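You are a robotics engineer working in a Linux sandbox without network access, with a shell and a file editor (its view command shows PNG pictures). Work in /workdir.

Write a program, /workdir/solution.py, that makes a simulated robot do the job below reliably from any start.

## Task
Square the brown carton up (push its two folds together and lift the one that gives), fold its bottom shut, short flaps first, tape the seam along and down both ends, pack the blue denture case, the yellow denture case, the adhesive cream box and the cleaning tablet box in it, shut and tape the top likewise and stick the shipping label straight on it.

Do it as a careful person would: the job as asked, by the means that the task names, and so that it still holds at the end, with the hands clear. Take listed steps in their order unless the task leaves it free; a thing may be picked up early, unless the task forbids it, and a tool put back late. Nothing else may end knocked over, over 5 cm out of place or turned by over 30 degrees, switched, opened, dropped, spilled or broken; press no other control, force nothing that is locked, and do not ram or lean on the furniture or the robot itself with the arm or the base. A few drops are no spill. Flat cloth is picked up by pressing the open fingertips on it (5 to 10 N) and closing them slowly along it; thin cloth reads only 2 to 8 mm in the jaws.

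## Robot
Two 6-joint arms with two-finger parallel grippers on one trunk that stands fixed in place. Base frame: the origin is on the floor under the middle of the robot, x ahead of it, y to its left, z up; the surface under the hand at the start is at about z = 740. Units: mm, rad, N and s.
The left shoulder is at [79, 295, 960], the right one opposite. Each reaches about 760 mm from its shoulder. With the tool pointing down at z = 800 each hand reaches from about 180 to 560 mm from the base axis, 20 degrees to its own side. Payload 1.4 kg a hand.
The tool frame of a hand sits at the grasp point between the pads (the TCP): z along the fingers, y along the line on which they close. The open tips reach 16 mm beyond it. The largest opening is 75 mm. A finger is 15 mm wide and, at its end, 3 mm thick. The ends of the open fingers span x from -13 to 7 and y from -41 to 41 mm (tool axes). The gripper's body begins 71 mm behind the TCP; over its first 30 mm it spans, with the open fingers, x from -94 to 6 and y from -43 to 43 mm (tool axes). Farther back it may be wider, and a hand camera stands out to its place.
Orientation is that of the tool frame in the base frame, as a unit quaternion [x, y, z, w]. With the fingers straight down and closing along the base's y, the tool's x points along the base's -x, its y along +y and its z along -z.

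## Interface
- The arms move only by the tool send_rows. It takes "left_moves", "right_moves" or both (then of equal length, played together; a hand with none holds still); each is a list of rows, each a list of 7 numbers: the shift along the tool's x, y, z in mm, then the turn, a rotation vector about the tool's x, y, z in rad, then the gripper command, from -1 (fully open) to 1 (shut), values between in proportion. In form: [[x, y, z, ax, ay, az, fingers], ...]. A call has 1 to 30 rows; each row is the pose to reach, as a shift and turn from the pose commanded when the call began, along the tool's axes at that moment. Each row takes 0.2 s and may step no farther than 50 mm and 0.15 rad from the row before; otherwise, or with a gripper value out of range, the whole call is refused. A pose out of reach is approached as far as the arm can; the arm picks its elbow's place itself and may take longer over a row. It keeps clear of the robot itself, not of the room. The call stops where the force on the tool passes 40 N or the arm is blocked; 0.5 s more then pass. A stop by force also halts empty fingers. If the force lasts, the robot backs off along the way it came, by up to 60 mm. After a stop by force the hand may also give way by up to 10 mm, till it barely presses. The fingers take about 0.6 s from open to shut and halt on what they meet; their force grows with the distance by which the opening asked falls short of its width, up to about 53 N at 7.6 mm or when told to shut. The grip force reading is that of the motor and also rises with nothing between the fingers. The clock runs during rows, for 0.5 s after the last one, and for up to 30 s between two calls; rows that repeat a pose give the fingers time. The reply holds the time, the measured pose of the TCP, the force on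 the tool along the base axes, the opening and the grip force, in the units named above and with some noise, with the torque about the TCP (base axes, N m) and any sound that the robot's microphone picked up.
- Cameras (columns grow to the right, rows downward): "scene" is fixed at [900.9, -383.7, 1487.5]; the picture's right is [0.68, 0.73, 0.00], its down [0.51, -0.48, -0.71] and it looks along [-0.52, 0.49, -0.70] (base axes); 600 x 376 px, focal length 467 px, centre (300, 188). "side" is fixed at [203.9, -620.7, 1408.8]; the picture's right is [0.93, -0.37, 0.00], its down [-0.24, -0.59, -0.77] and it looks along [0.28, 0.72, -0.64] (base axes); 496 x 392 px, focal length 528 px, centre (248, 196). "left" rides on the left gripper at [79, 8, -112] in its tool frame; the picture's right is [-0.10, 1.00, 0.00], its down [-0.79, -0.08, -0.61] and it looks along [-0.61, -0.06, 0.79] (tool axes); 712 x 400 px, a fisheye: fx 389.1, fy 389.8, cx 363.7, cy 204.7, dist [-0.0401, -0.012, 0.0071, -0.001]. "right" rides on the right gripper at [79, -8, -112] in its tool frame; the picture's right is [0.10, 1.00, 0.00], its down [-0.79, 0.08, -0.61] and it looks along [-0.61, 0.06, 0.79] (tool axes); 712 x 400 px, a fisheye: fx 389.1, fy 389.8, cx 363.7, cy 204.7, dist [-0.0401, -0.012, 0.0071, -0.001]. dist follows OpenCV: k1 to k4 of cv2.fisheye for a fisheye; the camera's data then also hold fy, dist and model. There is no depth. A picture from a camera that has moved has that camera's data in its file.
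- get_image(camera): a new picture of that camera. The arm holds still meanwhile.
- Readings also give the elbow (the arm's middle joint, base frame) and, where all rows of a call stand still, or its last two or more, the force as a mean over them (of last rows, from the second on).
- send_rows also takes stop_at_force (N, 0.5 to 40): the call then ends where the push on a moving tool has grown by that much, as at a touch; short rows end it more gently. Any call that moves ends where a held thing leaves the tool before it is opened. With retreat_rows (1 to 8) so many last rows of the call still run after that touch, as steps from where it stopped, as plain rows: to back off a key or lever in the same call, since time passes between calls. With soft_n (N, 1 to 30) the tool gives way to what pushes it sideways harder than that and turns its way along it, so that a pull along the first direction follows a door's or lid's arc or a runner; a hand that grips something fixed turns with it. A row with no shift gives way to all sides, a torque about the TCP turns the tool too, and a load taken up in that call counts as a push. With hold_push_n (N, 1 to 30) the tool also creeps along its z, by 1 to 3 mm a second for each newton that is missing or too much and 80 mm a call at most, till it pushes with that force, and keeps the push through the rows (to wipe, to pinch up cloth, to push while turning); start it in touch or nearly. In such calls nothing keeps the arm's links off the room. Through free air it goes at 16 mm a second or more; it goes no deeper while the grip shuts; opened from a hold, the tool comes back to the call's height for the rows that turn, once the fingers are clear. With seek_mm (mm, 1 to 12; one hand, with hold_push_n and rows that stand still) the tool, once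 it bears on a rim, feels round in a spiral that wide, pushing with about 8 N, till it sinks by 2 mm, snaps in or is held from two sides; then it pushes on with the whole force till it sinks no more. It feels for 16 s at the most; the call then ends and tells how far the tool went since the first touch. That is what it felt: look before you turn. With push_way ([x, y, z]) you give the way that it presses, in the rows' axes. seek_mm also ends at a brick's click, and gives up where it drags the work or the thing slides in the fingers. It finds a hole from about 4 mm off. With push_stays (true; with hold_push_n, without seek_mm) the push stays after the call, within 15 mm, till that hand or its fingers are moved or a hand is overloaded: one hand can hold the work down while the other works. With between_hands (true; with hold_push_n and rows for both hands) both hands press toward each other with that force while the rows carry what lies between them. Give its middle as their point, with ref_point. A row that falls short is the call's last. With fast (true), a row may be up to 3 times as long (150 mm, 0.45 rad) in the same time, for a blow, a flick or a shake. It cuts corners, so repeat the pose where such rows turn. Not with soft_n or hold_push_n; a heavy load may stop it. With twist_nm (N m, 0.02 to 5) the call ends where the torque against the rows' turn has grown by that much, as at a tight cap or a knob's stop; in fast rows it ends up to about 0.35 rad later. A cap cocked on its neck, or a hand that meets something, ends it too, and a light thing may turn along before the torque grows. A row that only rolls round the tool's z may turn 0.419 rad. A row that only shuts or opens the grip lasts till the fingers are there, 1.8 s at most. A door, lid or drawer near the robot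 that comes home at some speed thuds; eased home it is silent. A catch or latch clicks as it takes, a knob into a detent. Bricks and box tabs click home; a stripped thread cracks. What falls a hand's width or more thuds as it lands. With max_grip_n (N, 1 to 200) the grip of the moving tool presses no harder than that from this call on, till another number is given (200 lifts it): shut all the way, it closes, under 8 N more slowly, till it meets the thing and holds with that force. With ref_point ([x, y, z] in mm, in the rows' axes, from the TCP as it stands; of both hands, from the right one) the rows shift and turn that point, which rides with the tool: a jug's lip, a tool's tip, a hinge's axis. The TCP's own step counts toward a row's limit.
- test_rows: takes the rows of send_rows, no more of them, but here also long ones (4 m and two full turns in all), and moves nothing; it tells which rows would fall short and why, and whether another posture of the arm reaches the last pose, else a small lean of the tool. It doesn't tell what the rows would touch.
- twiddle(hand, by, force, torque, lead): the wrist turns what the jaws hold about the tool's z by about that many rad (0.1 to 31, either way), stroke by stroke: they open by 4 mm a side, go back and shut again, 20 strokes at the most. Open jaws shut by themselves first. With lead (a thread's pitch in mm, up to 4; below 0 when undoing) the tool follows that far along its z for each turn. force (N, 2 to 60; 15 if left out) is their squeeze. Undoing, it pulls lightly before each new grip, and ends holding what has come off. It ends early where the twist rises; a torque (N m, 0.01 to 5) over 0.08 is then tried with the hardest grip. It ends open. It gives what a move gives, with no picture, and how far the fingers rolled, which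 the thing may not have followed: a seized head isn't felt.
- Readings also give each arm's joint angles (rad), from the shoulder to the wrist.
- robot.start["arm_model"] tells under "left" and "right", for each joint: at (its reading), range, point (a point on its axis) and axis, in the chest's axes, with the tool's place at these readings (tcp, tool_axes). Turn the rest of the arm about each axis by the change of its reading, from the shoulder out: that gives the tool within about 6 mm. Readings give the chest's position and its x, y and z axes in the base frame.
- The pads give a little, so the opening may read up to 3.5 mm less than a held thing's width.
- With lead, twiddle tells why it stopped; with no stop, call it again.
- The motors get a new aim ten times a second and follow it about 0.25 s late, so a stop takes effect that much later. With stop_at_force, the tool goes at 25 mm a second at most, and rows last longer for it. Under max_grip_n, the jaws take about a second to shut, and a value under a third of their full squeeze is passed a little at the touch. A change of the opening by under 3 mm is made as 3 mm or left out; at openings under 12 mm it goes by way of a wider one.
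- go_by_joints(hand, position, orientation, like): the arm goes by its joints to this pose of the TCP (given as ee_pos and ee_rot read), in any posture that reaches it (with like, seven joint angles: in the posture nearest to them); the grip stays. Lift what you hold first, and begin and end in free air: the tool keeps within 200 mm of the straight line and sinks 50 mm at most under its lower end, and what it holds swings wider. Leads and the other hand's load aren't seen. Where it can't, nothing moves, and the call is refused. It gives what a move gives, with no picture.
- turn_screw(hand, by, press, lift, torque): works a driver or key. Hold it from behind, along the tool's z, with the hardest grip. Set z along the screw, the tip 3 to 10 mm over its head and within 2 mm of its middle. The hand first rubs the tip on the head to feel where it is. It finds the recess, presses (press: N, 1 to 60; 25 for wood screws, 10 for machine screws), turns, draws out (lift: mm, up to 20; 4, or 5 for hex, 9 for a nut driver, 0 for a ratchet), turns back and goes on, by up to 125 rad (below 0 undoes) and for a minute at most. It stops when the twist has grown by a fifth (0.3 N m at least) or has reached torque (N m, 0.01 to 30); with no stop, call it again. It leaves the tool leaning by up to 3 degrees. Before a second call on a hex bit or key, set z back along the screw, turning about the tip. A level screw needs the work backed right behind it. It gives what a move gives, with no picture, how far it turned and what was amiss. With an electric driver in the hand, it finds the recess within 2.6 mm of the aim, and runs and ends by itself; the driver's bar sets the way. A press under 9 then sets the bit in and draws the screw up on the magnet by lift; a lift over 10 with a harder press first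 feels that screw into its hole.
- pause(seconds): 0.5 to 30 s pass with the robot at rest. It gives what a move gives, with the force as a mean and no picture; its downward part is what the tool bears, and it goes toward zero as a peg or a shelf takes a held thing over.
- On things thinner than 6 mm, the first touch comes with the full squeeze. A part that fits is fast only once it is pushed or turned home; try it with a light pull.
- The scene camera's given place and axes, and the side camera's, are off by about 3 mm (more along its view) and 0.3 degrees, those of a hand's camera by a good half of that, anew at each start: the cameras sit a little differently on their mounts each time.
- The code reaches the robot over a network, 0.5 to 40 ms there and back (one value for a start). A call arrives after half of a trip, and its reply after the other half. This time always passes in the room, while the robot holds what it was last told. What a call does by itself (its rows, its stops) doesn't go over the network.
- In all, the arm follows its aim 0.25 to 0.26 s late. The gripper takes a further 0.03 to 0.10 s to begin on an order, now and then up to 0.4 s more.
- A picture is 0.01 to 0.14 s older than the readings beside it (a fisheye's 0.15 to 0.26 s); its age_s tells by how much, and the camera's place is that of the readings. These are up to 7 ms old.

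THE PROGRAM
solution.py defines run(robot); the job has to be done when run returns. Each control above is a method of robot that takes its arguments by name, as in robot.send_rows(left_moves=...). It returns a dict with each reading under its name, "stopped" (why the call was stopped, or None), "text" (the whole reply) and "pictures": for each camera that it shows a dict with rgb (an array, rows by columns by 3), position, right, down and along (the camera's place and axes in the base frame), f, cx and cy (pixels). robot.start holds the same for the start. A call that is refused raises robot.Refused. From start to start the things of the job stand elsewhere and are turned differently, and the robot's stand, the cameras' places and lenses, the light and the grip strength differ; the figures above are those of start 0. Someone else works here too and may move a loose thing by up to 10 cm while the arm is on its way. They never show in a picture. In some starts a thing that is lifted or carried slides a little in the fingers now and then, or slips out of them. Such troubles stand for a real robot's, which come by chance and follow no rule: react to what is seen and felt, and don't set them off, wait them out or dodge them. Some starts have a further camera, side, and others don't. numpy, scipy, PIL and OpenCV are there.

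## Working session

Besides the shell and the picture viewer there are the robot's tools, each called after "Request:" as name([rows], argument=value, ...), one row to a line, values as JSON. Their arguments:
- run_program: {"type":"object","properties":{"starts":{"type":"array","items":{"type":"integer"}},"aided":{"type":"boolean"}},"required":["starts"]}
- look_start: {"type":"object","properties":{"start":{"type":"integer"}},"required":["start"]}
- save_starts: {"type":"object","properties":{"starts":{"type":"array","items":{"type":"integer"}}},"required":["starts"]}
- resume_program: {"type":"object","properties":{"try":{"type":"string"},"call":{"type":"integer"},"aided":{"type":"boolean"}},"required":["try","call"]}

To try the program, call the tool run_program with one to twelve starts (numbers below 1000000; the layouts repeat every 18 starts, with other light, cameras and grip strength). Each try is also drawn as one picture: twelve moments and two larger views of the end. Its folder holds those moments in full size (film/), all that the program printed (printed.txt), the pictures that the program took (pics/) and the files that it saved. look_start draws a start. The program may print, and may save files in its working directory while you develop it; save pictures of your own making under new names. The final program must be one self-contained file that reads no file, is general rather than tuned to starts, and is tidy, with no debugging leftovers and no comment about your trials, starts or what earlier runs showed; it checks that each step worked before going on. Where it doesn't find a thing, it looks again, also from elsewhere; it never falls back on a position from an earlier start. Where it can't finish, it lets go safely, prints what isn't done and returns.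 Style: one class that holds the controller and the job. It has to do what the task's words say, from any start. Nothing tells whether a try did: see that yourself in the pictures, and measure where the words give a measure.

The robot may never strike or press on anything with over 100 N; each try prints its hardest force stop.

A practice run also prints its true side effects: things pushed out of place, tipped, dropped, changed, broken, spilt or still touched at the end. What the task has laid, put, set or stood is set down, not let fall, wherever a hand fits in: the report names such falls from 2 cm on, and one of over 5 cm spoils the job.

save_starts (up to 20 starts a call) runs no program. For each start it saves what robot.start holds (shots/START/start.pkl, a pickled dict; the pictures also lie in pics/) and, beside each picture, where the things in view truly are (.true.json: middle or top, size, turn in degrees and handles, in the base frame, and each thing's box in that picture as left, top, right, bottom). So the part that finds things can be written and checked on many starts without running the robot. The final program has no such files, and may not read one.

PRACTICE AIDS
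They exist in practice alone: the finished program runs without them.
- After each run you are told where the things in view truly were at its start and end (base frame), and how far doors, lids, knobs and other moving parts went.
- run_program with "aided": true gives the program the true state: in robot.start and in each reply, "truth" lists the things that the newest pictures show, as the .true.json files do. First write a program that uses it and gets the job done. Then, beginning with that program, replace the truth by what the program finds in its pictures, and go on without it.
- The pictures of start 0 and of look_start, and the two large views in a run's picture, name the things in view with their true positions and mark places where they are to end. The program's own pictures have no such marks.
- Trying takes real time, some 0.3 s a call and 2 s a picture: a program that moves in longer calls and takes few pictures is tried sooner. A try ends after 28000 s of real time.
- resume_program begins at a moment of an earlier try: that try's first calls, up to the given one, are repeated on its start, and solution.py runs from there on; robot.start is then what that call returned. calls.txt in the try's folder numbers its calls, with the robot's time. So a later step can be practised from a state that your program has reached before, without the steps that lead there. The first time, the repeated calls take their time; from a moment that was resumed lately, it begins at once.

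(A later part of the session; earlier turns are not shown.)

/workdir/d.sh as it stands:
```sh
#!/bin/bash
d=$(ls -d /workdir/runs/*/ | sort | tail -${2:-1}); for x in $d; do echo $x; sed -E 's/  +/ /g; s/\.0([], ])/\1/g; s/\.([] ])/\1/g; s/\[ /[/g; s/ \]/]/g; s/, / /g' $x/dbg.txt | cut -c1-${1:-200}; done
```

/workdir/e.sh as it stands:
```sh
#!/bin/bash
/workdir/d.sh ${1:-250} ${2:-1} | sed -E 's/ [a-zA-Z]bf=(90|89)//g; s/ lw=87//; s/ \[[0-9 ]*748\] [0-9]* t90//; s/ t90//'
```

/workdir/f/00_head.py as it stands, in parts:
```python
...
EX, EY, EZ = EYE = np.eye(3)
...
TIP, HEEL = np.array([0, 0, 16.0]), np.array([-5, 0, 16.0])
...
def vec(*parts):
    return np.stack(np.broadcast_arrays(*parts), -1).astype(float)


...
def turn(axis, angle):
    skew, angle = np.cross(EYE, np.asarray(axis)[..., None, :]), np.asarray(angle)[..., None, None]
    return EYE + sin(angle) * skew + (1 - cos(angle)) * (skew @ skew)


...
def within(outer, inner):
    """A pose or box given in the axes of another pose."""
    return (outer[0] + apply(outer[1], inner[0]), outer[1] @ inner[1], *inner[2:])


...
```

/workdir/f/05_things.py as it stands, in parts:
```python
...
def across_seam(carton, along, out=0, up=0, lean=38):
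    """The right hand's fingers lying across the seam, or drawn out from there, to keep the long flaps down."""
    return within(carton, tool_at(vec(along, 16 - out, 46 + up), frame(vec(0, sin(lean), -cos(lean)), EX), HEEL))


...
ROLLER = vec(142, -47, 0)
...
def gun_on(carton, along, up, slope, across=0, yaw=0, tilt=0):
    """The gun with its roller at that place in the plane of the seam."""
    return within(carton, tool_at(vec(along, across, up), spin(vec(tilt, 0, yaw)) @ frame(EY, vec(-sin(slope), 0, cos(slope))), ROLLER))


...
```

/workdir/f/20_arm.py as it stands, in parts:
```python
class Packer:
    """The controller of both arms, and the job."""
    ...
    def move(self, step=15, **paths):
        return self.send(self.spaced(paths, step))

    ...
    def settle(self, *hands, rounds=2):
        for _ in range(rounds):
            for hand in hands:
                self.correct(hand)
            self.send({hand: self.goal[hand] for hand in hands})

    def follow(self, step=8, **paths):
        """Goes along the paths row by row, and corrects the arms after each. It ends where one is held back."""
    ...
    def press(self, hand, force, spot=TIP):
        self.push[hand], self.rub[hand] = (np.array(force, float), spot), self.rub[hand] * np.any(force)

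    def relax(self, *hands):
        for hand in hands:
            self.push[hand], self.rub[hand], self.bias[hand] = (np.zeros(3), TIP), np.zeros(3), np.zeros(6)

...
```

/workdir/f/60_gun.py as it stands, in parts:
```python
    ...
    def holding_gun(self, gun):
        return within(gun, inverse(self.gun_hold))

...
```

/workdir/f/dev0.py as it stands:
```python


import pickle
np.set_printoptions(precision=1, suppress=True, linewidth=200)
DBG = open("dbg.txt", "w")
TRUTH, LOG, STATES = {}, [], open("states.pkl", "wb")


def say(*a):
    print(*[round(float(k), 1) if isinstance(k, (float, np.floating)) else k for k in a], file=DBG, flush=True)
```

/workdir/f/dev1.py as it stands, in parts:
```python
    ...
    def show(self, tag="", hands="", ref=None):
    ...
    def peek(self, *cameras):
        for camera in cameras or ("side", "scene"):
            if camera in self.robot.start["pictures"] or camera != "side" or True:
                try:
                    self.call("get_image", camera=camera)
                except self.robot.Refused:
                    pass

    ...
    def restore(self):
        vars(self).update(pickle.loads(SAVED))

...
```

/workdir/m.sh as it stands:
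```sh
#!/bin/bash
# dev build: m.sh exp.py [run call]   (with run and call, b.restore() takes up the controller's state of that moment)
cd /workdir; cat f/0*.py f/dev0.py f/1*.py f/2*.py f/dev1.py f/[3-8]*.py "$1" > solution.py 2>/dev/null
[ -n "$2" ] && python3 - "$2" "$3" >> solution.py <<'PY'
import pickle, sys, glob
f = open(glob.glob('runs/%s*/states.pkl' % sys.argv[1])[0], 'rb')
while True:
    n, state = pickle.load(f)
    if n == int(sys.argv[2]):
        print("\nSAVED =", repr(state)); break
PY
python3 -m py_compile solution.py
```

```bash
cd /workdir && ls runs | tail -30 | tr '\n' ' '; echo; for r in 055 078; do d=$(ls -d runs/$r*); echo == $d; sed -E 's/  +/ /g; s/\.0([], ])/\1/g; s/\.([] ])/\1/g; s/\[ /[/g; s/ \]/]/g; s/, / /g' $d/dbg.txt | grep -v -E "^(pair|travel)" | cut -c1-220 | head -70; done
```

```text
051_start5 052_start5 053_start5 054_start5 055_start5 056_start5 057_start5 058_start5 059_start5 060_start5 061_start5 062_start5 063_start5 064_start5 065_start5 066_start5 067_start5 068_start5 069_start5 070_start5 071_start5 072_start5 073_start5 074_start5 075_start5 076_start5 077_start5 078_start5 079_start5 080_start5 
== runs/055_start5
299 lifted bbf=90 Fbf=90 lbf=90 lw=87 rbf=90 [386 29 900] -147 t91 |l [-44 0.2 59.6] e [1 0.2 -2.4] 0.6 F [0.4 -1.2 -6.6]
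TEXT 304 heard: rip
306 top bbf=90 btf=12 Fbf=90 lbf=90 lw=87 rbf=90 [386 30 900] -147 t91 |l [-15.8 0.9 59.9] e [-0.8 0.9 -2.1] 0.8 F [0.4 -0.8 -7.3]
TEXT 307 heard: rip
TEXT 310 heard: rip
311 top bbf=90 btf=12 Fbf=90 lbf=90 lw=87 rbf=90 [386 30 900] -147 t91 |l [15.3 0.3 59.9] e [0.3 0.3 -2.1] 0.8 F [0.2 -1.5 -7.6]
TEXT 312 heard: rip
TEXT 315 heard: rip
316 top bbf=90 btf=12 Fbf=90 lbf=90 lw=87 rbf=90 [386 30 900] -147 t91 |l [45.4 0.3 60.2] e [0.4 0.3 -1.8] 1.1 F [0.2 -0.6 -7.5]
TEXT 317 heard: rip
TEXT 320 heard: rip
321 top bbf=90 btf=12 Fbf=90 lbf=90 lw=87 rbf=90 [386 30 900] -148 t91 |l [75.8 -0.4 60.2] e [0.8 -0.4 -1.8] 1 F [0.2 -0.3 -7]
TEXT 323 heard: rip
323 top bbf=90 btf=12 Fbf=90 lbf=90 lw=87 rbf=90 [386 30 900] -148 t91 |l [87.3 1.1 60.5] e [-0.7 1.1 -1.5] 1.6 F [0.4 -0.6 -7.4]
hold [-6.4] 22.9
335 hold bbf=90 btf=12 Fbf=90 lbf=90 lw=87 rbf=90 [386 30 900] -147 t91 |l [87.7 1 60.3] e [-0.3 1 -1.7] 1.6 F [0.4 -0.5 -7.2] |r [-16.2 0.6 47.9] e [-1.2 0.6 -1.1] 0.7 F [-0.6 -1.7 -8.1]
337 free bbf=90 btf=12 Fbf=90 lbf=90 lw=87 rbf=90 [386 30 900] -147 t91 |l [95.1 0.1 67.9] e [-1.9 0.1 1.9] 0.6 F [-0.2 -0.7 -2]
341 free bbf=90 btf=12 Fbf=90 lbf=90 lw=87 rbf=90 [386 30 900] -147 t91 |l [115.7 0.3 61.7] e [-0.3 0.3 -0.3] 0.2 F [-0.3 -0.1 -1.6]
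345 free bbf=90 btf=12 Fbf=90 lbf=90 lw=87 rbf=90 [386 30 900] -147 t91 |l [115.4 1 38.3] e [-0.6 1 0.3] 0.4 F [0.1 -0.2 -0.5]
TEXT 348 heard: rip
349 wall bbf=90 btf=12 Fbf=90 lbf=90 lw=87 rbf=90 [385 30 900] -147 t91 |l [107.9 2.2 39.5] e [-1.1 2.2 1.5] 1.9 F [-3.7 -0.7 -1.9]
352 wall bbf=90 btf=12 Fbf=90 lbf=90 lw=87 rbf=90 [385 30 900] -147 t91 |l [108.2 -1.2 20.6] e [-0.8 -1.2 0.6] 1 F [-3.5 -0.1 -2.6]
TEXT 354 heard: rip
355 wall bbf=90 btf=12 Fbf=90 lbf=90 lw=87 rbf=90 [385 30 900] -147 t91 |l [107.8 -1.3 0.1] e [-1.2 -1.3 0.1] 0.8 F [-3.8 0.2 -3.5]
360 tip 45 bbf=90 btf=12 Fbf=90 lbf=90 lw=87 rbf=90 [385 30 900] -147 t91 |l [106.7 1.4 -2.9] e [-2.3 1.4 -2.9] 1.4 F [-3.6 0.2 -0.5]
TEXT 363 heard: snap
363 tip 52 bbf=90 btf=12 Fbf=90 lbf=90 lw=87 rbf=90 [385 30 900] -147 t91 |l [107.6 -1.9 2.3] e [-1.4 -1.9 2.3] 1 F [-3.3 0.7 0.4]
== runs/078_start5
station [10.8 -65.7 21.2] [409.3 45.2 790] 16.9
long [75 -63.2 -35.8 3.3 14.4] 9.5
second [-1.1 13.7 -22.4 -5.6 -1.3 -1.4] 13.5
599 gripped bbf=90 btf=-14 Fbf=90 Ftf=-15 lbf=89 ltf=72 lw=87 rtf=74 [4 -71 0] t90 |r [-48 -84 93] e [-1 -2 -1] 0 F [2 0 -1]
602 set bbf=90 btf=-15 Fbf=90 Ftf=-15 lbf=89 ltf=72 lw=87 rtf=74 [403 50 748] 22 t90 |r [-47 -82 93] e [1 1 -1] 0 F [-3 -2 1]
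612 shorts bbf=90 btf=-15 Fbf=90 Ftf=-15 ltf=96 lw=87 rtf=99 [405 49 748] 22 t90 |l [1 14 42] e [1 0 0] 0 F [-1 -1 0]
624 roll bbf=90 btf=59 Fbf=90 Ftf=-15 ltf=96 lw=87 rtf=99 [406 49 748] 21 t90 |l [-1 15 42] e [-1 0 0] 0 F [-1 3 2] |r [-47 -26 71] e [1 2 -1] 1 F [0 -3 0]
627 outside bbf=90 btf=59 Fbf=90 Ftf=-15 lbf=89 ltf=85 lw=87 rtf=88 [406 49 748] 21 t90 |l [1 125 89] e [0 1 -2] 0 F [0 -1 -1] |r [-47 -26 71] e [1 2 -1] 1 F [0 -2 0]
628 push -35 bbf=90 btf=59 Fbf=90 Ftf=-15 lbf=89 ltf=86 lw=87 rtf=88 [407 47 748] 21 t89 |l [1 105 89] e [0 1 -2] 0 F [0 0 0] |r [-47 -27 72] e [1 1 0] 1 F [0 -3 -1]
629 push -23 bbf=90 btf=59 Fbf=90 Ftf=-13 lbf=89 ltf=86 lw=87 rtf=88 [408 45 749] 21 t89 |l [0 97 94] e [-1 3 -2] 1 F [0 -1 0] |r [-47 -29 72] e [1 0 0] 1 F [0 -2 -1]
630 push -11 bbf=90 btf=59 Fbf=90 Ftf=-5 lbf=89 ltf=86 lw=87 rtf=88 [409 42 749] 20 t89 |l [1 84 98] e [0 0 -3] 0 F [0 -2 1] |r [-47 -31 73] e [1 -3 1] 1 F [1 0 -2]
631 push 1 bbf=90 btf=59 Fbf=90 Ftf=-5 lbf=89 ltf=86 lw=87 rtf=88 [411 35 750] 18 t92 |l [3 68 102] e [2 -4 0] 1 F [-1 -5 2] |r [-49 -40 74] e [-1 -10 0] 2 F [0 5 1]
632 push 13 bbf=90 btf=56 Fbf=90 lbf=89 ltf=85 lw=87 rtf=88 [413 28 749] 17 t91 |l [4 58 101] e [3 -3 0] 1 F [-1 -5 1] |r [-49 -46 76] e [-2 -14 -1] 4 F [0 6 0]
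633 push 25 bbf=90 btf=50 Fbf=90 Ftf=10 lbf=89 ltf=85 lw=87 rtf=88 [414 27 748] 17 t90 |l [3 48 99] e [2 -2 0] 1 F [-2 -5 0] |r [-50 -49 80] e [-2 -15 -1] 4 F [1 5 0]
634 push 37 bbf=90 btf=46 Fbf=90 Ftf=21 lbf=89 ltf=86 lw=88 rtf=88 [415 27 748] 17 t90 |l [3 38 94] e [2 -2 1] 1 F [-1 -5 -2] |r [-50 -52 82] e [-2 -14 -1] 4 F [1 4 -1]
635 push 49 bbf=90 btf=45 Fbf=90 Ftf=30 lbf=89 ltf=87 lw=88 rtf=88 [415 27 748] 17 t90 |l [2 32 89] e [1 1 3] 1 F [-1 -5 -5] |r [-50 -53 82] e [-3 -15 -1] 4 F [1 4 0]
636 push 61 btf=45 Fbf=90 Ftf=45 lbf=89 ltf=88 lw=88 rtf=88 [415 27 748] 17 t90 |l [0 21 81] e [-1 -3 4] 1 F [-1 -3 -5] |r [-50 -53 82] e [-3 -16 -1] 4 F [0 3 0]
637 push 73 btf=45 Fbf=90 Ftf=56 lbf=89 ltf=88 lw=88 rtf=88 [415 27 748] 17 t90 |l [0 16 74] e [-1 -4 7] 1 F [-1 -2 -6] |r [-51 -53 81] e [-3 -16 -2] 4 F [0 2 0]
638 push 85 btf=45 Fbf=90 Ftf=73 lbf=89 ltf=89 lw=88 rtf=88 [415 27 748] 17 t90 |l [0 10 63] e [-1 -6 7] 2 F [0 1 -6] |r [-51 -54 81] e [-3 -16 -2] 4 F [0 1 0]
639 push 97 btf=45 Fbf=90 Ftf=90 lbf=89 ltf=89 lw=88 rtf=89 [415 27 748] 17 t90 |l [0 9 51] e [-1 -7 7] 2 F [0 3 -7] |r [-51 -55 81] e [-3 -17 -2] 4 F [-1 0 1]
641 both btf=33 Fbf=90 Ftf=90 lbf=89 ltf=89 lw=88 rtf=89 [415 27 748] 17 t90 |l [0 9 51] e [-1 -7 6] 2 F [0 3 -7] |r [-48 -21 147] e [0 2 -1] 0 F [1 0 -1]
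642 creased bbf=90 btf=33 Ftf=50 lbf=89 ltf=88 lw=88 rtf=87 [411 30 748] 15 t90
650 down btf=33 Ftf=50 lbf=89 ltf=88 lw=88 rbf=89 rtf=87 [411 30 748] 15 t90 |r [30 23 124] e [0 1 1] 0 F [0 0 1]
653 down btf=48 Ftf=50 lbf=89 ltf=88 lw=88 rbf=89 rtf=88 [411 30 748] 15 t90 |r [30 49 110] e [0 -1 0] 0 F [-1 1 -1]
656 down btf=50 Ftf=51 lbf=89 ltf=88 lw=88 rbf=89 rtf=88 [411 30 748] 15 t90 |r [29 48 95] e [-1 8 11] 3 F [0 -1 -4]
660 down btf=82 Ftf=85 lbf=89 ltf=89 lw=88 rbf=89 rtf=89 [413 24 748] 13 t90 |r [31 24 55] e [1 4 6] 1 F [0 -3 -8]
662 hold btf=85 Ftf=90 lbf=89 ltf=90 lw=88 rbf=89 rtf=90 [413 24 748] 13 t90 |r [30 20 48] e [0 4 2] 1 F [0 -2 -11]
gun width 21.9
683 tape btf=85 Ftf=90 lbf=89 ltf=90 lw=88 rtf=90 [413 24 748] 13 t90 |l [-115 0 -20] e [1 0 0] 0 F [0 0 -1]
685 tape btf=85 Ftf=90 lbf=89 ltf=90 lw=88 rtf=90 [413 24 748] 13 t90 |l [-111 1 -12] e [-2 1 -2] 0 F [1 0 -1]
TEXT 686 heard: rip snap rip
rip689 690 tape btf=85 Ftf=90 lbf=89 ltf=90 lw=88 rtf=90 [413 24 748] 13 t90 |l [-109 -2 45] e [0 -2 3] 1 F [5 -2 -3]
691 tape btf=85 Ftf=90 lbf=89 ltf=90 lw=88 rtf=90 [413 24 748] 13 t90 |l [-112 1 46] e [0 1 0] 0 F [1 -3 -4]
692 tape btf=85 Ftf=90 lbf=89 ltf=90 lw=88 rtf=90 [413 24 748] 13 t90 |l [-109 -1 71] e [1 -1 3] 0 F [1 -6 -6]
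693 tape btf=85 Ftf=90 lbf=89 ltf=90 lw=88 rtf=90 [413 24 748] 13 t90 |l [-87 2 66] e [-1 2 -2] 1 F [1 -4 -4]
695 tape btf=85 Ftf=90 lbf=89 ltf=90 lw=88 rtf=90 [413 24 748] 13 t90 |l [-72 -3 65] e [4 -3 4] 1 F [1 -3 -6]
rip696 rip698 699 tape btf=90 Ftf=90 lbf=89 ltf=90 lw=88 rtf=90 [413 24 748] 13 t90 |l [-41 1 60] e [-1 1 -2] 1 F [1 -3 -10]
rip701 rip703 rip707 rip711 rip713 rip715 rip718 722 tape btf=90 Ftf=90 lbf=89 ltf=90 lw=88 rtf=90 [411 13 748] 9 t90 |l [87 0 61] e [1 0 -1] 0 F [1 -1 -8]
727 tape btf=90 Ftf=90 lbf=89 ltf=90 lw=88 rtf=90 [411 13 748] 9 t90 |l [86 -2 65] e [-11 -2 -1] 3 F [0 0 -2]
729 tape btf=90 Ftf=90 lbf=89 ltf=90 lw=88 rtf=90 [411 13 748] 9 t90 |l [115 2 62] e [-1 2 0] 1 F [-1 -1 -2]
730 tape btf=90 Ftf=90 lbf=89 ltf=90 lw=88 rtf=90 [411 13 748] 9 t90 |l [120 0 44] e [4 0 4] 0 F [-1 -1 -2]
732 tape btf=90 Ftf=90 lbf=89 ltf=90 lw=88 rtf=90 [411 13 748] 9 t90 |l [108 0 24] e [-1 0 -6] 1 F [-2 -1 -3]
736 tape btf=90 Ftf=90 lbf=89 ltf=90 lw=88 rtf=90 [411 13 748] 9 t90 |l [106 0 -8] e [-3 0 2] 1 F [-5 0 -4]
TEXT 740 heard: snap
743 tape btf=90 Ftf=90 lbf=89 ltf=90 lw=88 rtf=90 [411 13 748] 9 t90 |l [114 -2 -6] e [2 -2 8] 1 F [-4 -1 -6]
label [24.7 34.9 9.4 -0.4] 13.5
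 label [6.1 1.6 8] 1 {'size': [76 114 0] 'tilt': 0 'foot_top_z': [815 832]}
772 gripped bbf=90 btf=90 Ftf=90 lbf=89 ltf=90 lw=88 rtf=90 [-97 109 -25] t90 |r [-36 2 8] e [5 2 8] 2 F [-1 0 -1]
 label [4 -0.3 16] 1 {'size': [76 114 0] 'tilt': 10 'foot_top_z': [815 847]}
775 peeling bbf=90 btf=90 Ftf=90 lbf=89 ltf=90 lw=88 rtf=90 [-97 109 -25] t90 |r [-37 -1 22] e [-1 -1 -3] 1 F [-2 0 1]
 label [13 -0.9 71] 0 {'size': [76 114 0] 'tilt': 51 'foot_top_z': [844 929]}
778 peeled bbf=90 btf=90 Ftf=90 lbf=89 ltf=90 lw=88 rtf=90 [-97 109 -25] t90 |r [-13 -1 104] e [-2 -1 -6] 1 F [0 0 -1]
 label [59.3 -0.7 88] 1 {'size': [76 114 0] 'tilt': 47 'foot_top_z': [888 969]}
783 over btf=90 Ftf=90 lbf=89 ltf=90 lw=88 rtf=90 [1 -72 -50] t90 |r [29 0 119] e [0 0 -1] 0 F [-1 0 1]
 label [35.3 1.1 40] 1 {'size': [76 114 0] 'tilt': 47 'foot_top_z': [840 920]}
789 laying btf=90 Ftf=90 lbf=89 ltf=90 lw=88 rtf=90 [1 -72 -50] t90 |r [4 1 70] e [0 1 0] 0 F [0 0 0]
 label [9 1.2 17] 1 {'size': [76 114 0] 'tilt': 16 'foot_top_z': [840 875]}
795 laying btf=90 Ftf=90 lbf=89 ltf=90 lw=88 rtf=90 [1 -72 -50] t90 |r [-34 1 26] e [-1 1 1] 0 F [1 0 -1]
 label [4.9 0.9 11] 1 {'size': [76 114 0] 'tilt': 2 'foot_top_z': [840 863]}
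799 laying btf=90 Ftf=90 lbf=89 ltf=90 lw=88 rtf=90 [-2 -73 -50] t90 |r [-38 1 13] e [3 1 5] 1 F [0 0 -1]
rub [2.2 0 0.2] 13.1
804 dab btf=90 Ftf=90 lbf=89 ltf=90 lw=88 rtf=90 [-2 -73 -50] t90 |l [45 0 1] e [0 0 2] 0 F [0 0 -6]
809 dab btf=90 Ftf=90 lbf=89 ltf=89 lw=88 rtf=89 [-2 -73 -50] t90 |l [20 0 1] e [0 0 2] 0 F [0 1 -5]
 label [0.2 -3.4 0] 0 {'size': [76 114 0] 'tilt': 1 'foot_top_z': [840 841]}
814 let go btf=90 Ftf=90 lbf=89 ltf=89 lw=88 rtf=89 [-4 -74 -50] t90 |r [-90 -1 6] e [1 -1 -2] 0 F [-1 0 -1]
820 dab btf=90 Ftf=90 lbf=89 ltf=89 lw=88 rtf=89 [-4 -74 -50] t90 |l [-4 -1 1] e [1 -1 2] 1 F [0 1 -4]
825 dab btf=90 Ftf=90 lbf=89 ltf=89 lw=88 rtf=89 [-4 -74 -50] t90 |l [-30 0 1] e [0 0 2] 0 F [0 1 -3]
830 dab btf=90 Ftf=90 lbf=89 ltf=89 lw=88 rtf=89 [-4 -74 -50] t90 |l [-51 -1 0] e [-1 -1 1] 1 F [0 1 -3]
 label [0.2 -3.4 0] 0 {'size': [76 114 0] 'tilt': 0 'foot_top_z': [840 840]}
834 done btf=90 Ftf=90 lbf=89 ltf=89 lw=88 rtf=89 [-4 -74 -50] t90 |r [-158 -322 163] e [0 0 -2] 0 F [-1 0 1]
```

```bash
cd /workdir && cat x4.py x4h.py; ./e.sh 250 1; ls runs/080*/ runs/080*/film runs/080*/pics; ls runs/078*/pics | tail -30 | tr '\n' ' '
```

```text
def run(robot):
    b = Packer(robot); b.restore()
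    b.turn_over(vec(385, 45, 790))
    b.peek(); b.show("end")


def setup(robot, carton):
    b = Packer(robot); b.restore()
    spot = within(b.gun_hold, (ROLLER, EYE))[0]
    def go(along, up, slope, force, tag="", pic=(), step=None, **k):
        b.press("left", carton[1] @ vec(force[0], 0, force[1]), spot)
        if not np.any(force): b.rub["left"] *= 0
        pose = b.holding_gun(gun_on(carton, along, up, slope, **k))
        q, m = motor_angles("left", pose, b.error["left"])
        if m < 3: say("LIMIT", q, m); raise SystemExit
        b.follow(step or (8 if np.any(force) else 25), left=pose)
        if tag: b.show(tag, "l", carton)
        if pic: b.peek(*pic)
    return b, go


def heard(word):
    return open("dbg.txt").read().count("heard: " + word)
/workdir/runs/080_start5/
729 40 (0 0) 6 btf=90 Ftf=90 ltf=90 lw=88 rtf=90 [2 -72 0] |l [91 12 70] e [-8 -4 2] 2 F [0 0 -2]
 gun [-1.5 -4.2 1.6] -166 89 [96.6 0.1 0]
730 38 (0 0) 6 btf=90 Ftf=90 ltf=90 lw=88 rtf=90 [2 -72 0] |l [117 14 62] e [1 -2 0] 0 F [0 0 -2]
 gun [-1.6 -2.7 2] -165 90 [96.6 0.1 0]
731 38 (0 0) 6 btf=90 Ftf=90 ltf=90 lw=88 rtf=90 [2 -72 0] |l [118 16 44] e [4 0 4] 1 F [-1 0 -3]
 gun [-2.6 -4.6 1.9] -165 90 [96.6 0.1 0]
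732 38 (-1.5 0) 6 btf=90 Ftf=90 ltf=90 lw=88 rtf=90 [2 -72 0] |l [111 16 29] e [2 0 -6] 1 F [-3 0 -3]
 gun [-1.1 -2.7 0.5] -165 90 [96.6 0.1 0]
733 38 (-4.5 0) 6 btf=90 Ftf=90 ltf=90 lw=88 rtf=90 [2 -72 0] |l [111 15 29] e [2 -1 -4] 1 F [-6 0 -3]
 gun [-0.7 -1.8 -0] -165 90 [96.6 0.1 0]
734 38 (-4.5 0) 4 btf=90 Ftf=90 ltf=90 lw=88 rtf=90 [2 -72 0] |l [109 15 30] e [0 -1 -1] 1 F [-5 1 -2]
 gun [0.1 -2.4 0.5] -167 90 [96.6 0.1 0]
735 38 (-4.5 0) 2 btf=90 Ftf=90 ltf=90 lw=88 rtf=90 [2 -72 0] |l [109 14 30] e [0 -2 1] 1 F [-5 1 -1]
 gun [-0.3 -1.1 0.9] -169 90 [96.6 0.1 0]
736 38 (-4.5 0) 0 btf=90 Ftf=90 ltf=90 lw=88 rtf=90 [2 -72 0] |l [109 12 31] e [0 -4 4] 1 F [-6 2 -3]
 gun [-1.5 1.5 -0.5] -170 90 [96.6 0.1 0]
737 38 (-4.5 0) -3 btf=90 Ftf=90 ltf=90 lw=88 rtf=90 [2 -72 0] |l [111 12 31] e [2 -4 6] 3 F [-6 2 -3]
 gun [-1.9 3.9 -1.3] -172 90 [96.6 0.1 0]
739 34 (-6 0) 0 btf=90 Ftf=90 ltf=90 lw=88 rtf=90 [2 -72 0] |l [111 19 25] e [2 3 2] 2 F [-7 1 -3]
 gun [-2.7 4.7 -1] -170 89 [96.6 0.1 0]
741 34 (-6 0) -3 btf=90 Ftf=90 ltf=90 lw=88 rtf=90 [2 -72 0] |l [114 17 8] e [5 1 3] 1 F [-8 1 -5]
 gun [-4.1 10 -2.1] -172 90 [96.6 0.1 0]
743 34 (-6 0) -6 btf=90 Ftf=90 ltf=90 lw=88 rtf=90 [2 -72 0] |l [116 20 -18] e [7 4 -5] 4 F [-9 0 -5]
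 gun [-5.9 10.9 -3.2] -174 90 [96.6 0.1 0]
745 34 (-6 0) -9 btf=90 Ftf=90 ltf=90 lw=88 rtf=90 [2 -72 0] |l [117 19 -30] e [8 3 1] 6 F [-9 0 -4]
 gun [-5.8 11.6 -3.1] -175 90 [96.6 0.1 0]
runs/080_start5/:
calls.txt
dbg.txt
film
film.png
pics
printed.txt
solution.py
states.pkl

runs/080_start5/film:
00_894s.png
01_894s.png
02_899s.png
03_899s.png
04_899s.png
05_899s.png
06_912s.png
07_912s.png
08_912s.png
09_912s.png
10_912s.png
11_912s.png

runs/080_start5/pics:
789_side.json
789_side.png
790_scene.json
790_scene.png
808_scene.json
808_scene.png
834_right.json 834_right.png 836_side.json 836_side.png 837_right.json 837_right.png 841_side.json 841_side.png 842_right.json 842_right.png 847_side.json 847_side.png 848_right.json 848_right.png 853_side.json 853_side.png 854_right.json 854_right.png 857_side.json 857_side.png 858_right.json 858_right.png 873_side.json 873_side.png 874_right.json 874_right.png 893_side.json 893_side.png 894_right.json 894_right.png 
```

```bash
cd /workdir && cat z.py | head -30; ls -la runs/078*/film.png; python3 -c "
from PIL import Image
im=Image.open('runs/078_start5/film.png'); print(im.size)"; ls runs/078*/pics | tr '\n' ' '; cat runs/079*/solution.py | tail -30 | cut -c1-200 | grep -v SAVED
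```

```text
# z.py x0 y0 x1 y1 scale cols files...
import sys
from PIL import Image
b=tuple(map(int,sys.argv[1:5])); k=float(sys.argv[5]); c=int(sys.argv[6]); fs=sys.argv[7:]
w,h=int((b[2]-b[0])*k),int((b[3]-b[1])*k)
o=Image.new('RGB',(w*min(c,len(fs)),h*-(-len(fs)//c)))
for i,f in enumerate(fs): o.paste(Image.open(f).crop(b).resize((w,h),Image.LANCZOS),(w*(i%c),h*(i//c)))
o.save('/workdir/v/a.png')
-rw-r--r-- 1 agent agent 1329082 Jan  1  1970 runs/078_start5/film.png
(1280, 1000)
649_side.json 649_side.png 650_scene.json 650_scene.png 701_side.json 701_side.png 702_scene.json 702_scene.png 733_side.json 733_side.png 734_scene.json 734_scene.png 816_side.json 816_side.png 817_scene.json 817_scene.png 818_side.json 818_side.png 819_scene.json 819_scene.png 824_right.json 824_right.png 830_side.json 830_side.png 831_right.json 831_right.png 833_side.json 833_side.png 834_right.json 834_right.png 836_side.json 836_side.png 837_right.json 837_right.png 841_side.json 841_side.png 842_right.json 842_right.png 847_side.json 847_side.png 848_right.json 848_right.png 853_side.json 853_side.png 854_right.json 854_right.png 857_side.json 857_side.png 858_right.json 858_right.png 873_side.json 873_side.png 874_right.json 874_right.png 893_side.json 893_side.png 894_right.json 894_right.png         self.park("left")
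        self.lab("done", spot)  #DEV


def run(robot):
    b = Packer(robot); b.restore()
    carton = b.things["carton"][:2]; carton[0][2] = 790
    spot = within(b.gun_hold, (ROLLER, EYE))[0]
    def go(along, up, slope, f, yaw=0, step=12):
        b.press("left", carton[1] @ vec(f[0], 0, f[1]), spot)
        b.follow(step, left=b.holding_gun(gun_on(carton, along, up, slope, 0, yaw)))
        b.show("%s %s %s" % (slope, f, yaw), "l", carton)
        g = TRUTH["red tape gun"]; mine = within(b.pose("left"), b.gun_hold)
        say("      gun", (vec(*g["centre"]) - mine[0]) @ carton[1], g["yaw"], g["tilt"], g.get("foot_top_z"), (vec(*TRUTH["right wall"]["centre"]) - carton[0]) @ carton[1])
    b.move(right=across_seam(carton, -15, 14, 25))
    b.follow(12, right=across_seam(carton, -15, 14, 3))
    b.press("right", -15 * EZ, HEEL)
    b.settle("right", rounds=1)
    b.peek()
    go(97, 66, 40, (0, 0), step=25); go(116, 62, 38, (0, 0), step=25); go(114, 44, 38, (0, 0), step=25); go(109, 40, 38, (-1.5, 0))
    b.heard = ""; z = 40
    for slope, f, yaw in (38, 4.5, 0), (30, 4.5, 0), (30, 4.5, -4), (30, 4.5, 4), (30, 7, 0), (20, 6, 0):
        z -= 4
        go(109, z, slope, (-f, 0), yaw)
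        b.peek("scene", "left") if z == 36 else 0
        if "rip" in b.heard: break
    go(109, -10, slope, (-f, 0), yaw)
    b.peek("scene", "left")
```

View /workdir/runs/078_start5/film.png

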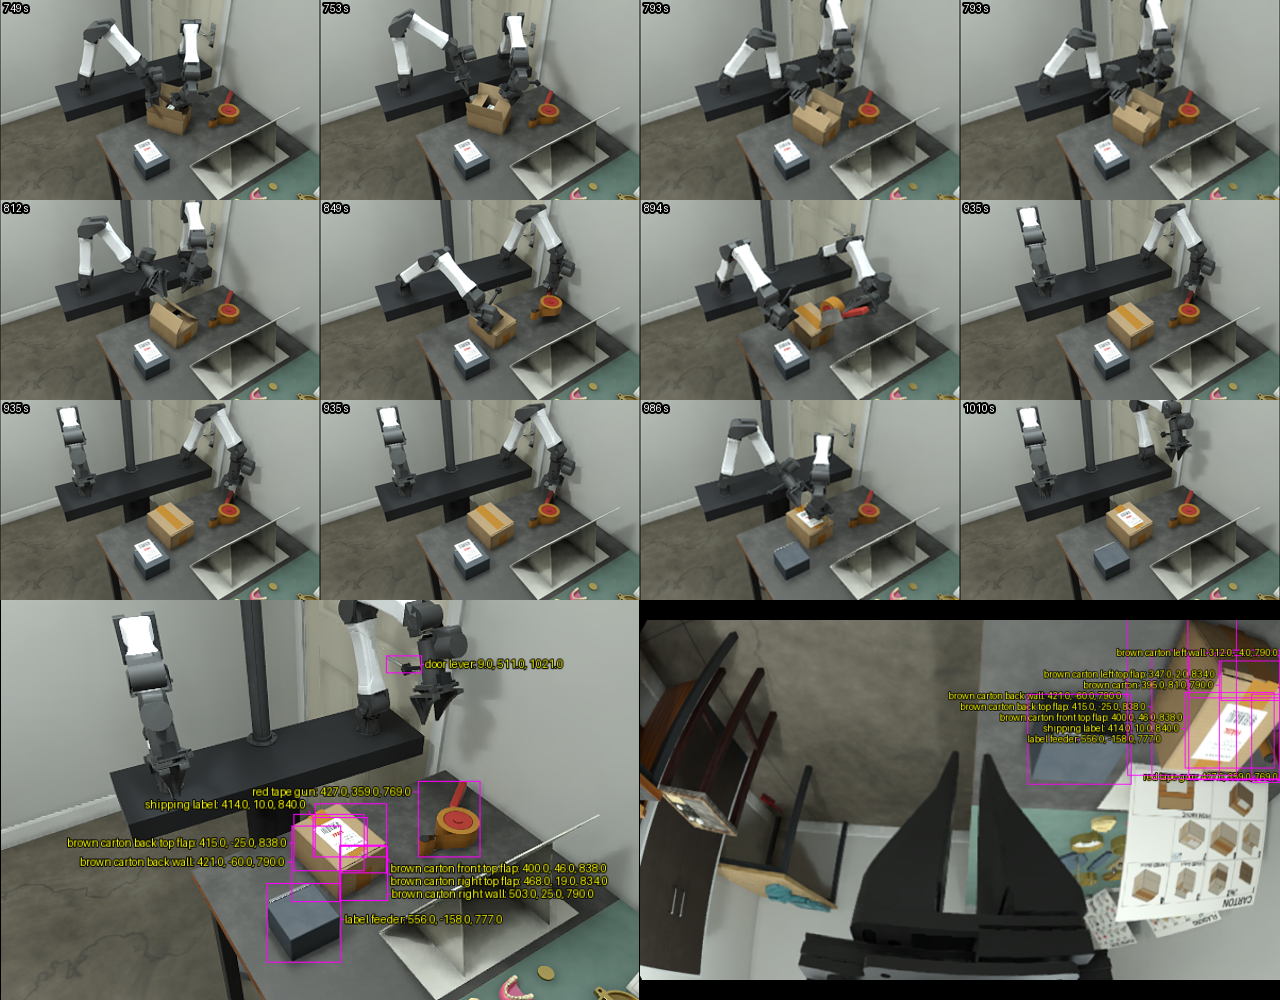

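```bash
cd /workdir && python3 -c "
from PIL import Image
a=Image.open('runs/078_start5/pics/894_right.png').crop((500,140,712,380)).rotate(180).resize((742,840),Image.LANCZOS)
b=Image.open('runs/078_start5/pics/817_scene.png').crop((250,170,400,310)).resize((600,560),Image.LANCZOS)
c=Image.open('runs/078_start5/pics/816_side.png').crop((130,110,330,250)).resize((400,280),Image.LANCZOS)
o=Image.new('RGB',(1342,840)); o.paste(a,(0,0)); o.paste(b,(742,0)); o.paste(c,(742,560)); o.save('v/a.png')"
```

```text
(no output)
```

View /workdir/v/a.png

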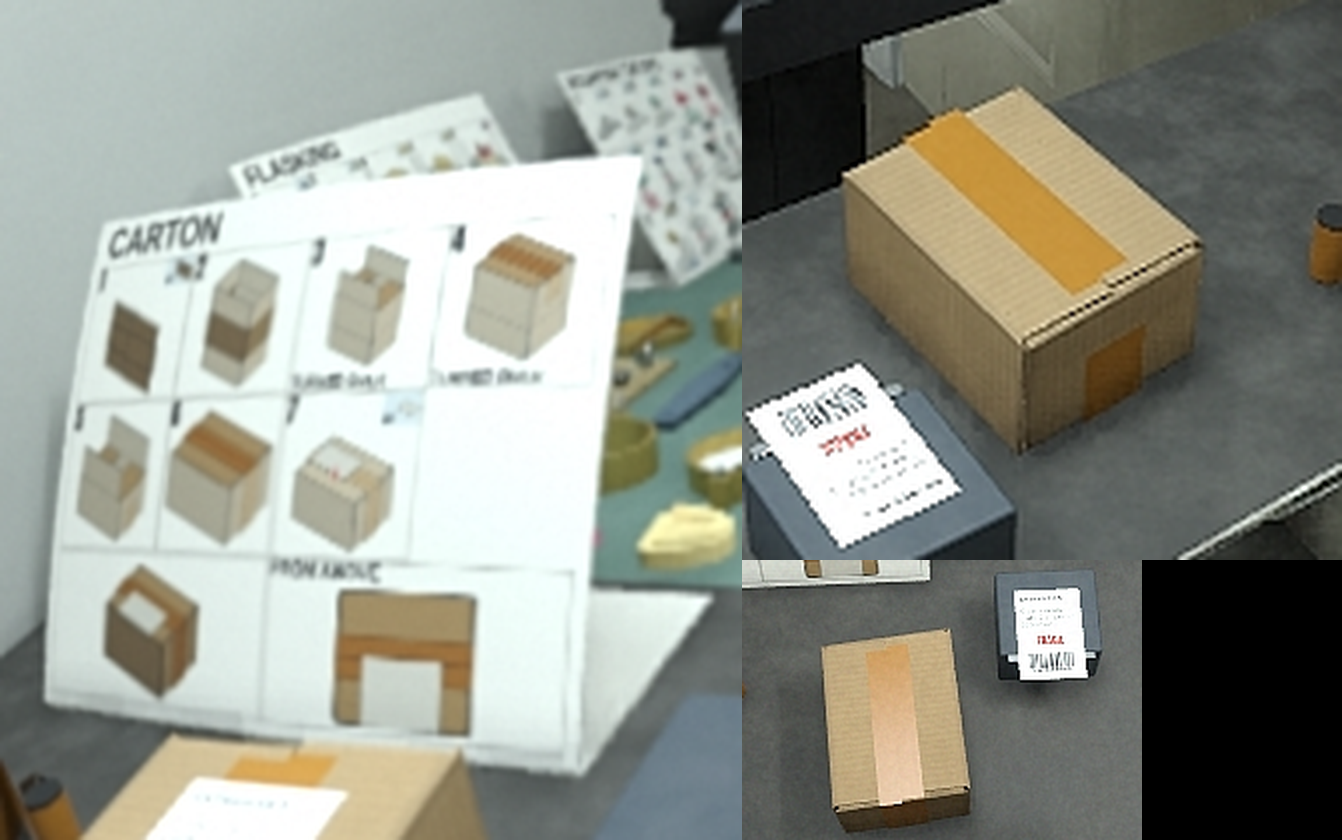

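```bash
cd /workdir && cat > x8.py <<'E'


def run(robot):
    b = Packer(robot); b.restore()
    carton = vec(413.5, 13.5, 790), turn(EZ, 8.6)
    spot = within(b.gun_hold, (ROLLER, EYE))[0]
    def go(along, up, slope, f, across=2, yaw=2, step=12):
        b.press("left", carton[1] @ vec(f[0], 0, f[1]), spot)
        b.follow(step, left=b.holding_gun(gun_on(carton, along, up, slope, across, yaw)))
        b.show("%s %s %s" % (slope, f, yaw), "l", carton)
        return "rip" in b.heard
    b.move(right=across_seam(carton, -15, 14, 25))
    b.follow(12, right=across_seam(carton, -15, 14, 3))
    b.press("right", -15 * EZ, HEEL)
    b.settle("right", rounds=1)
    b.heard = ""
    go(99, 68, 40, (0, 0), step=25); go(116, 62, 38, (0, 0), step=25); go(115, 34, 38, (0, 0), step=25); go(115, 32, 38, (0, 0)); go(109, 30, 38, (-1.5, 0))
    if not (go(109, 28, 38, (-4.5, 0)) or go(109, 24, 38, (-4.5, 0))):
        say("no rip centred at 28")
        go(116, 28, 38, (0, 0)); go(116, 44, 38, (0, 0)); go(114, 44, 38, (0, 0)); go(109, 43, 38, (-1.5, 0))
        if not (go(109, 42, 38, (-4, 0)) or go(109, 36, 38, (-4.5, 0))):
            say("no rip centred at 42")
    go(109, 10, 38, (-4.5, 0)); go(109, -10, 38, (-4.5, 0))
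    b.peek("scene")
    go(112, -14, 62, (-4, 0))
    b.relax("left")
    b.move(left=b.holding_gun(gun_on(carton, 150, vec(0, 120), 55)))
    b.peek("scene")
E
./m.sh x8.py 078 722
```

```text
(no output)
```

Request:
resume_program(try="078_start5", call=722, aided=true)

```text
start 5: the program ran to its end; ended at 915 s after 25 calls; force stops 0; side effects: pk carton back top is still touched; pk carton front top is still touched; pk gun is still touched; picture: runs/081_start5/film.png
truly, at the start (base frame, mm): blue denture case middle [568.0, 219.0, 758.0], turned -82.0 degrees; brown carton inside top [348.0, 178.0, 813.0], turned -86.0 degrees; yellow denture case middle [569.0, 84.0, 758.0], turned 11.0 degrees; adhesive cream box middle [366.0, -171.0, 752.0], turned 144.0 degrees; cleaning tablet box middle [573.0, -31.0, 757.0], turned -102.0 degrees; shipping label middle [530.0, -160.0, 815.0], turned -86.0 degrees; brown carton left bottom flap middle [308.0, 200.0, 748.0], turned to 0.0 degrees (shut 90.0, open 0.0); brown carton left wall middle [388.0, 206.0, 748.0], turned to 2.0 degrees (shut 90.0, open 0.0); brown carton front bottom flap middle [306.0, 175.0, 742.0], turned to 0.0 degrees (shut 90.0, open 0.0); brown carton left top flap middle [468.0, 211.0, 748.0], turned to 0.0 degrees (shut 90.0, open 0.0); brown carton front top flap middle [474.0, 187.0, 742.0], turned to 0.0 degrees (shut 90.0, open 0.0); brown carton back bottom flap middle [316.0, 35.0, 751.0], turned to 0.0 degrees (shut 90.0, open 0.0); brown carton back wall middle [400.0, 41.0, 751.0], turned to 178.0 degrees (shut 90.0, open 0.0); red tape gun middle [418.0, 395.0, 769.0], turned 9.0 degrees; brown carton right bottom flap middle [322.0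, 10.0, 744.0], turned to -0.0 degrees (shut 90.0, open 0.0); brown carton right wall middle [402.0, 16.0, 744.0], turned to 2.0 degrees (shut 90.0, open 0.0)
truly, at the end (base frame, mm): brown carton middle [401.0, 84.0, 790.0], turned 8.0 degrees; shipping label middle [530.0, -160.0, 815.0], turned -86.0 degrees; brown carton back top flap middle [421.0, -22.0, 838.0], turned to 90.3 degrees (shut 90.0, open 0.0); brown carton front top flap middle [406.0, 49.0, 838.0], turned to 90.4 degrees (shut 90.0, open 0.0); brown carton left top flap middle [353.0, 6.0, 834.0], turned to 90.0 degrees (shut 90.0, open 0.0); red tape gun middle [597.0, 44.0, 1054.0], turned -172.0 degrees; brown carton right top flap middle [474.0, 22.0, 834.0], turned to 90.0 degrees (shut 90.0, open 0.0); brown carton back wall middle [426.0, -57.0, 790.0], turned to 91.9 degrees (shut 90.0, open 0.0); brown carton left wall middle [318.0, -1.0, 790.0], turned to 88.1 degrees (shut 90.0, open 0.0); brown carton right wall middle [509.0, 28.0, 790.0], turned to 88.1 degrees (shut 90.0, open 0.0); label feeder middle [556.0, -158.0, 777.0], turned -86.0 degrees; carton leaflet middle [718.0, 204.0, 873.0], turned -86.0 degrees; waxed upper denture middle [889.0, 142.0, 751.0], turned -2.0 degrees
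truly, parts that move: brown carton left bottom flap turns from 90 (shut) to 0 (open) degrees: 0 at the start, 0 to 0 on the way, 0 at the end; brown carton left wall turns from 90 (shut) to 0 (open) degrees: 2 at the start, 2 to 88.1 on the way, 88.1 at the end; brown carton front bottom flap turns from 90 (shut) to 0 (open) degrees: 0 at the start, 0 to 0 on the way, 0 at the end; brown carton left top flap turns from 90 (shut) to 0 (open) degrees: 0 at the start, 0 to 90 on the way, 90 at the end; brown carton front top flap turns from 90 (shut) to 0 (open) degrees: 0 at the start, 0 to 90.4 on the way, 90.4 at the end; brown carton back bottom flap turns from 90 (shut) to 0 (open) degrees: 0 at the start, 0 to 0 on the way, 0 at the end; brown carton back wall turns from 90 (shut) to 0 (open) degrees: 178 at the start, 91.9 to 178 on the way, 91.9 at the end; brown carton right bottom flap turns from 90 (shut) to 0 (open) degrees: -0 at the start, -0 to -0 on the way, -0 at the end
```

```bash
cd /workdir && ./e.sh 200; python3 z.py 250 170 420 310 3 2 $(ls runs/081*/pics/*.png)
```

```text
/workdir/runs/081_start5/
727 40 (0 0) 2 btf=90 Ftf=90 ltf=90 lw=88 rtf=90 [2 -72 0] |l [90 -1 69] e [-9 -3 1] 3 F [0 0 -1]
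728 38 (0 0) 2 btf=90 Ftf=90 ltf=90 lw=88 rtf=90 [2 -72 0] |l [118 0 64] e [2 -2 2] 0 F [0 0 -1]
730 38 (0 0) 2 btf=90 Ftf=90 ltf=90 lw=88 rtf=90 [2 -72 0] |l [116 3 40] e [1 1 6] 0 F [-1 -1 -2]
731 38 (0 0) 2 btf=90 Ftf=90 ltf=90 lw=88 rtf=90 [2 -72 0] |l [113 2 34] e [-2 0 2] 0 F [-1 -1 -2]
732 38 (-1.5 0) 2 btf=90 Ftf=90 ltf=90 lw=88 rtf=90 [2 -72 0] |l [112 3 20] e [3 1 -10] 0 F [-2 -1 -2]
TEXT 733 heard: snap rip
733 38 (-4.5 0) 2 btf=90 Ftf=90 ltf=90 lw=88 rtf=90 [2 -72 0] |l [110 2 21] e [1 0 -7] 0 F [-6 0 -2]
735 38 (-4.5 0) 2 btf=90 Ftf=90 ltf=90 lw=88 rtf=90 [2 -72 0] |l [109 2 20] e [0 0 10] 1 F [-5 0 -2]
rip736 TEXT 737 heard: snap rip
737 38 (-4.5 0) 2 btf=90 Ftf=90 ltf=90 lw=88 rtf=90 [2 -72 0] |l [110 2 -11] e [1 0 -1] 0 F [-5 0 -3]
TEXT 742 heard: snap
745 62 (-4 0) 2 btf=90 Ftf=90 ltf=90 lw=88 rtf=90 [2 -72 0] |l [117 0 -6] e [5 -2 8] 1 F [-4 -1 -5]
```

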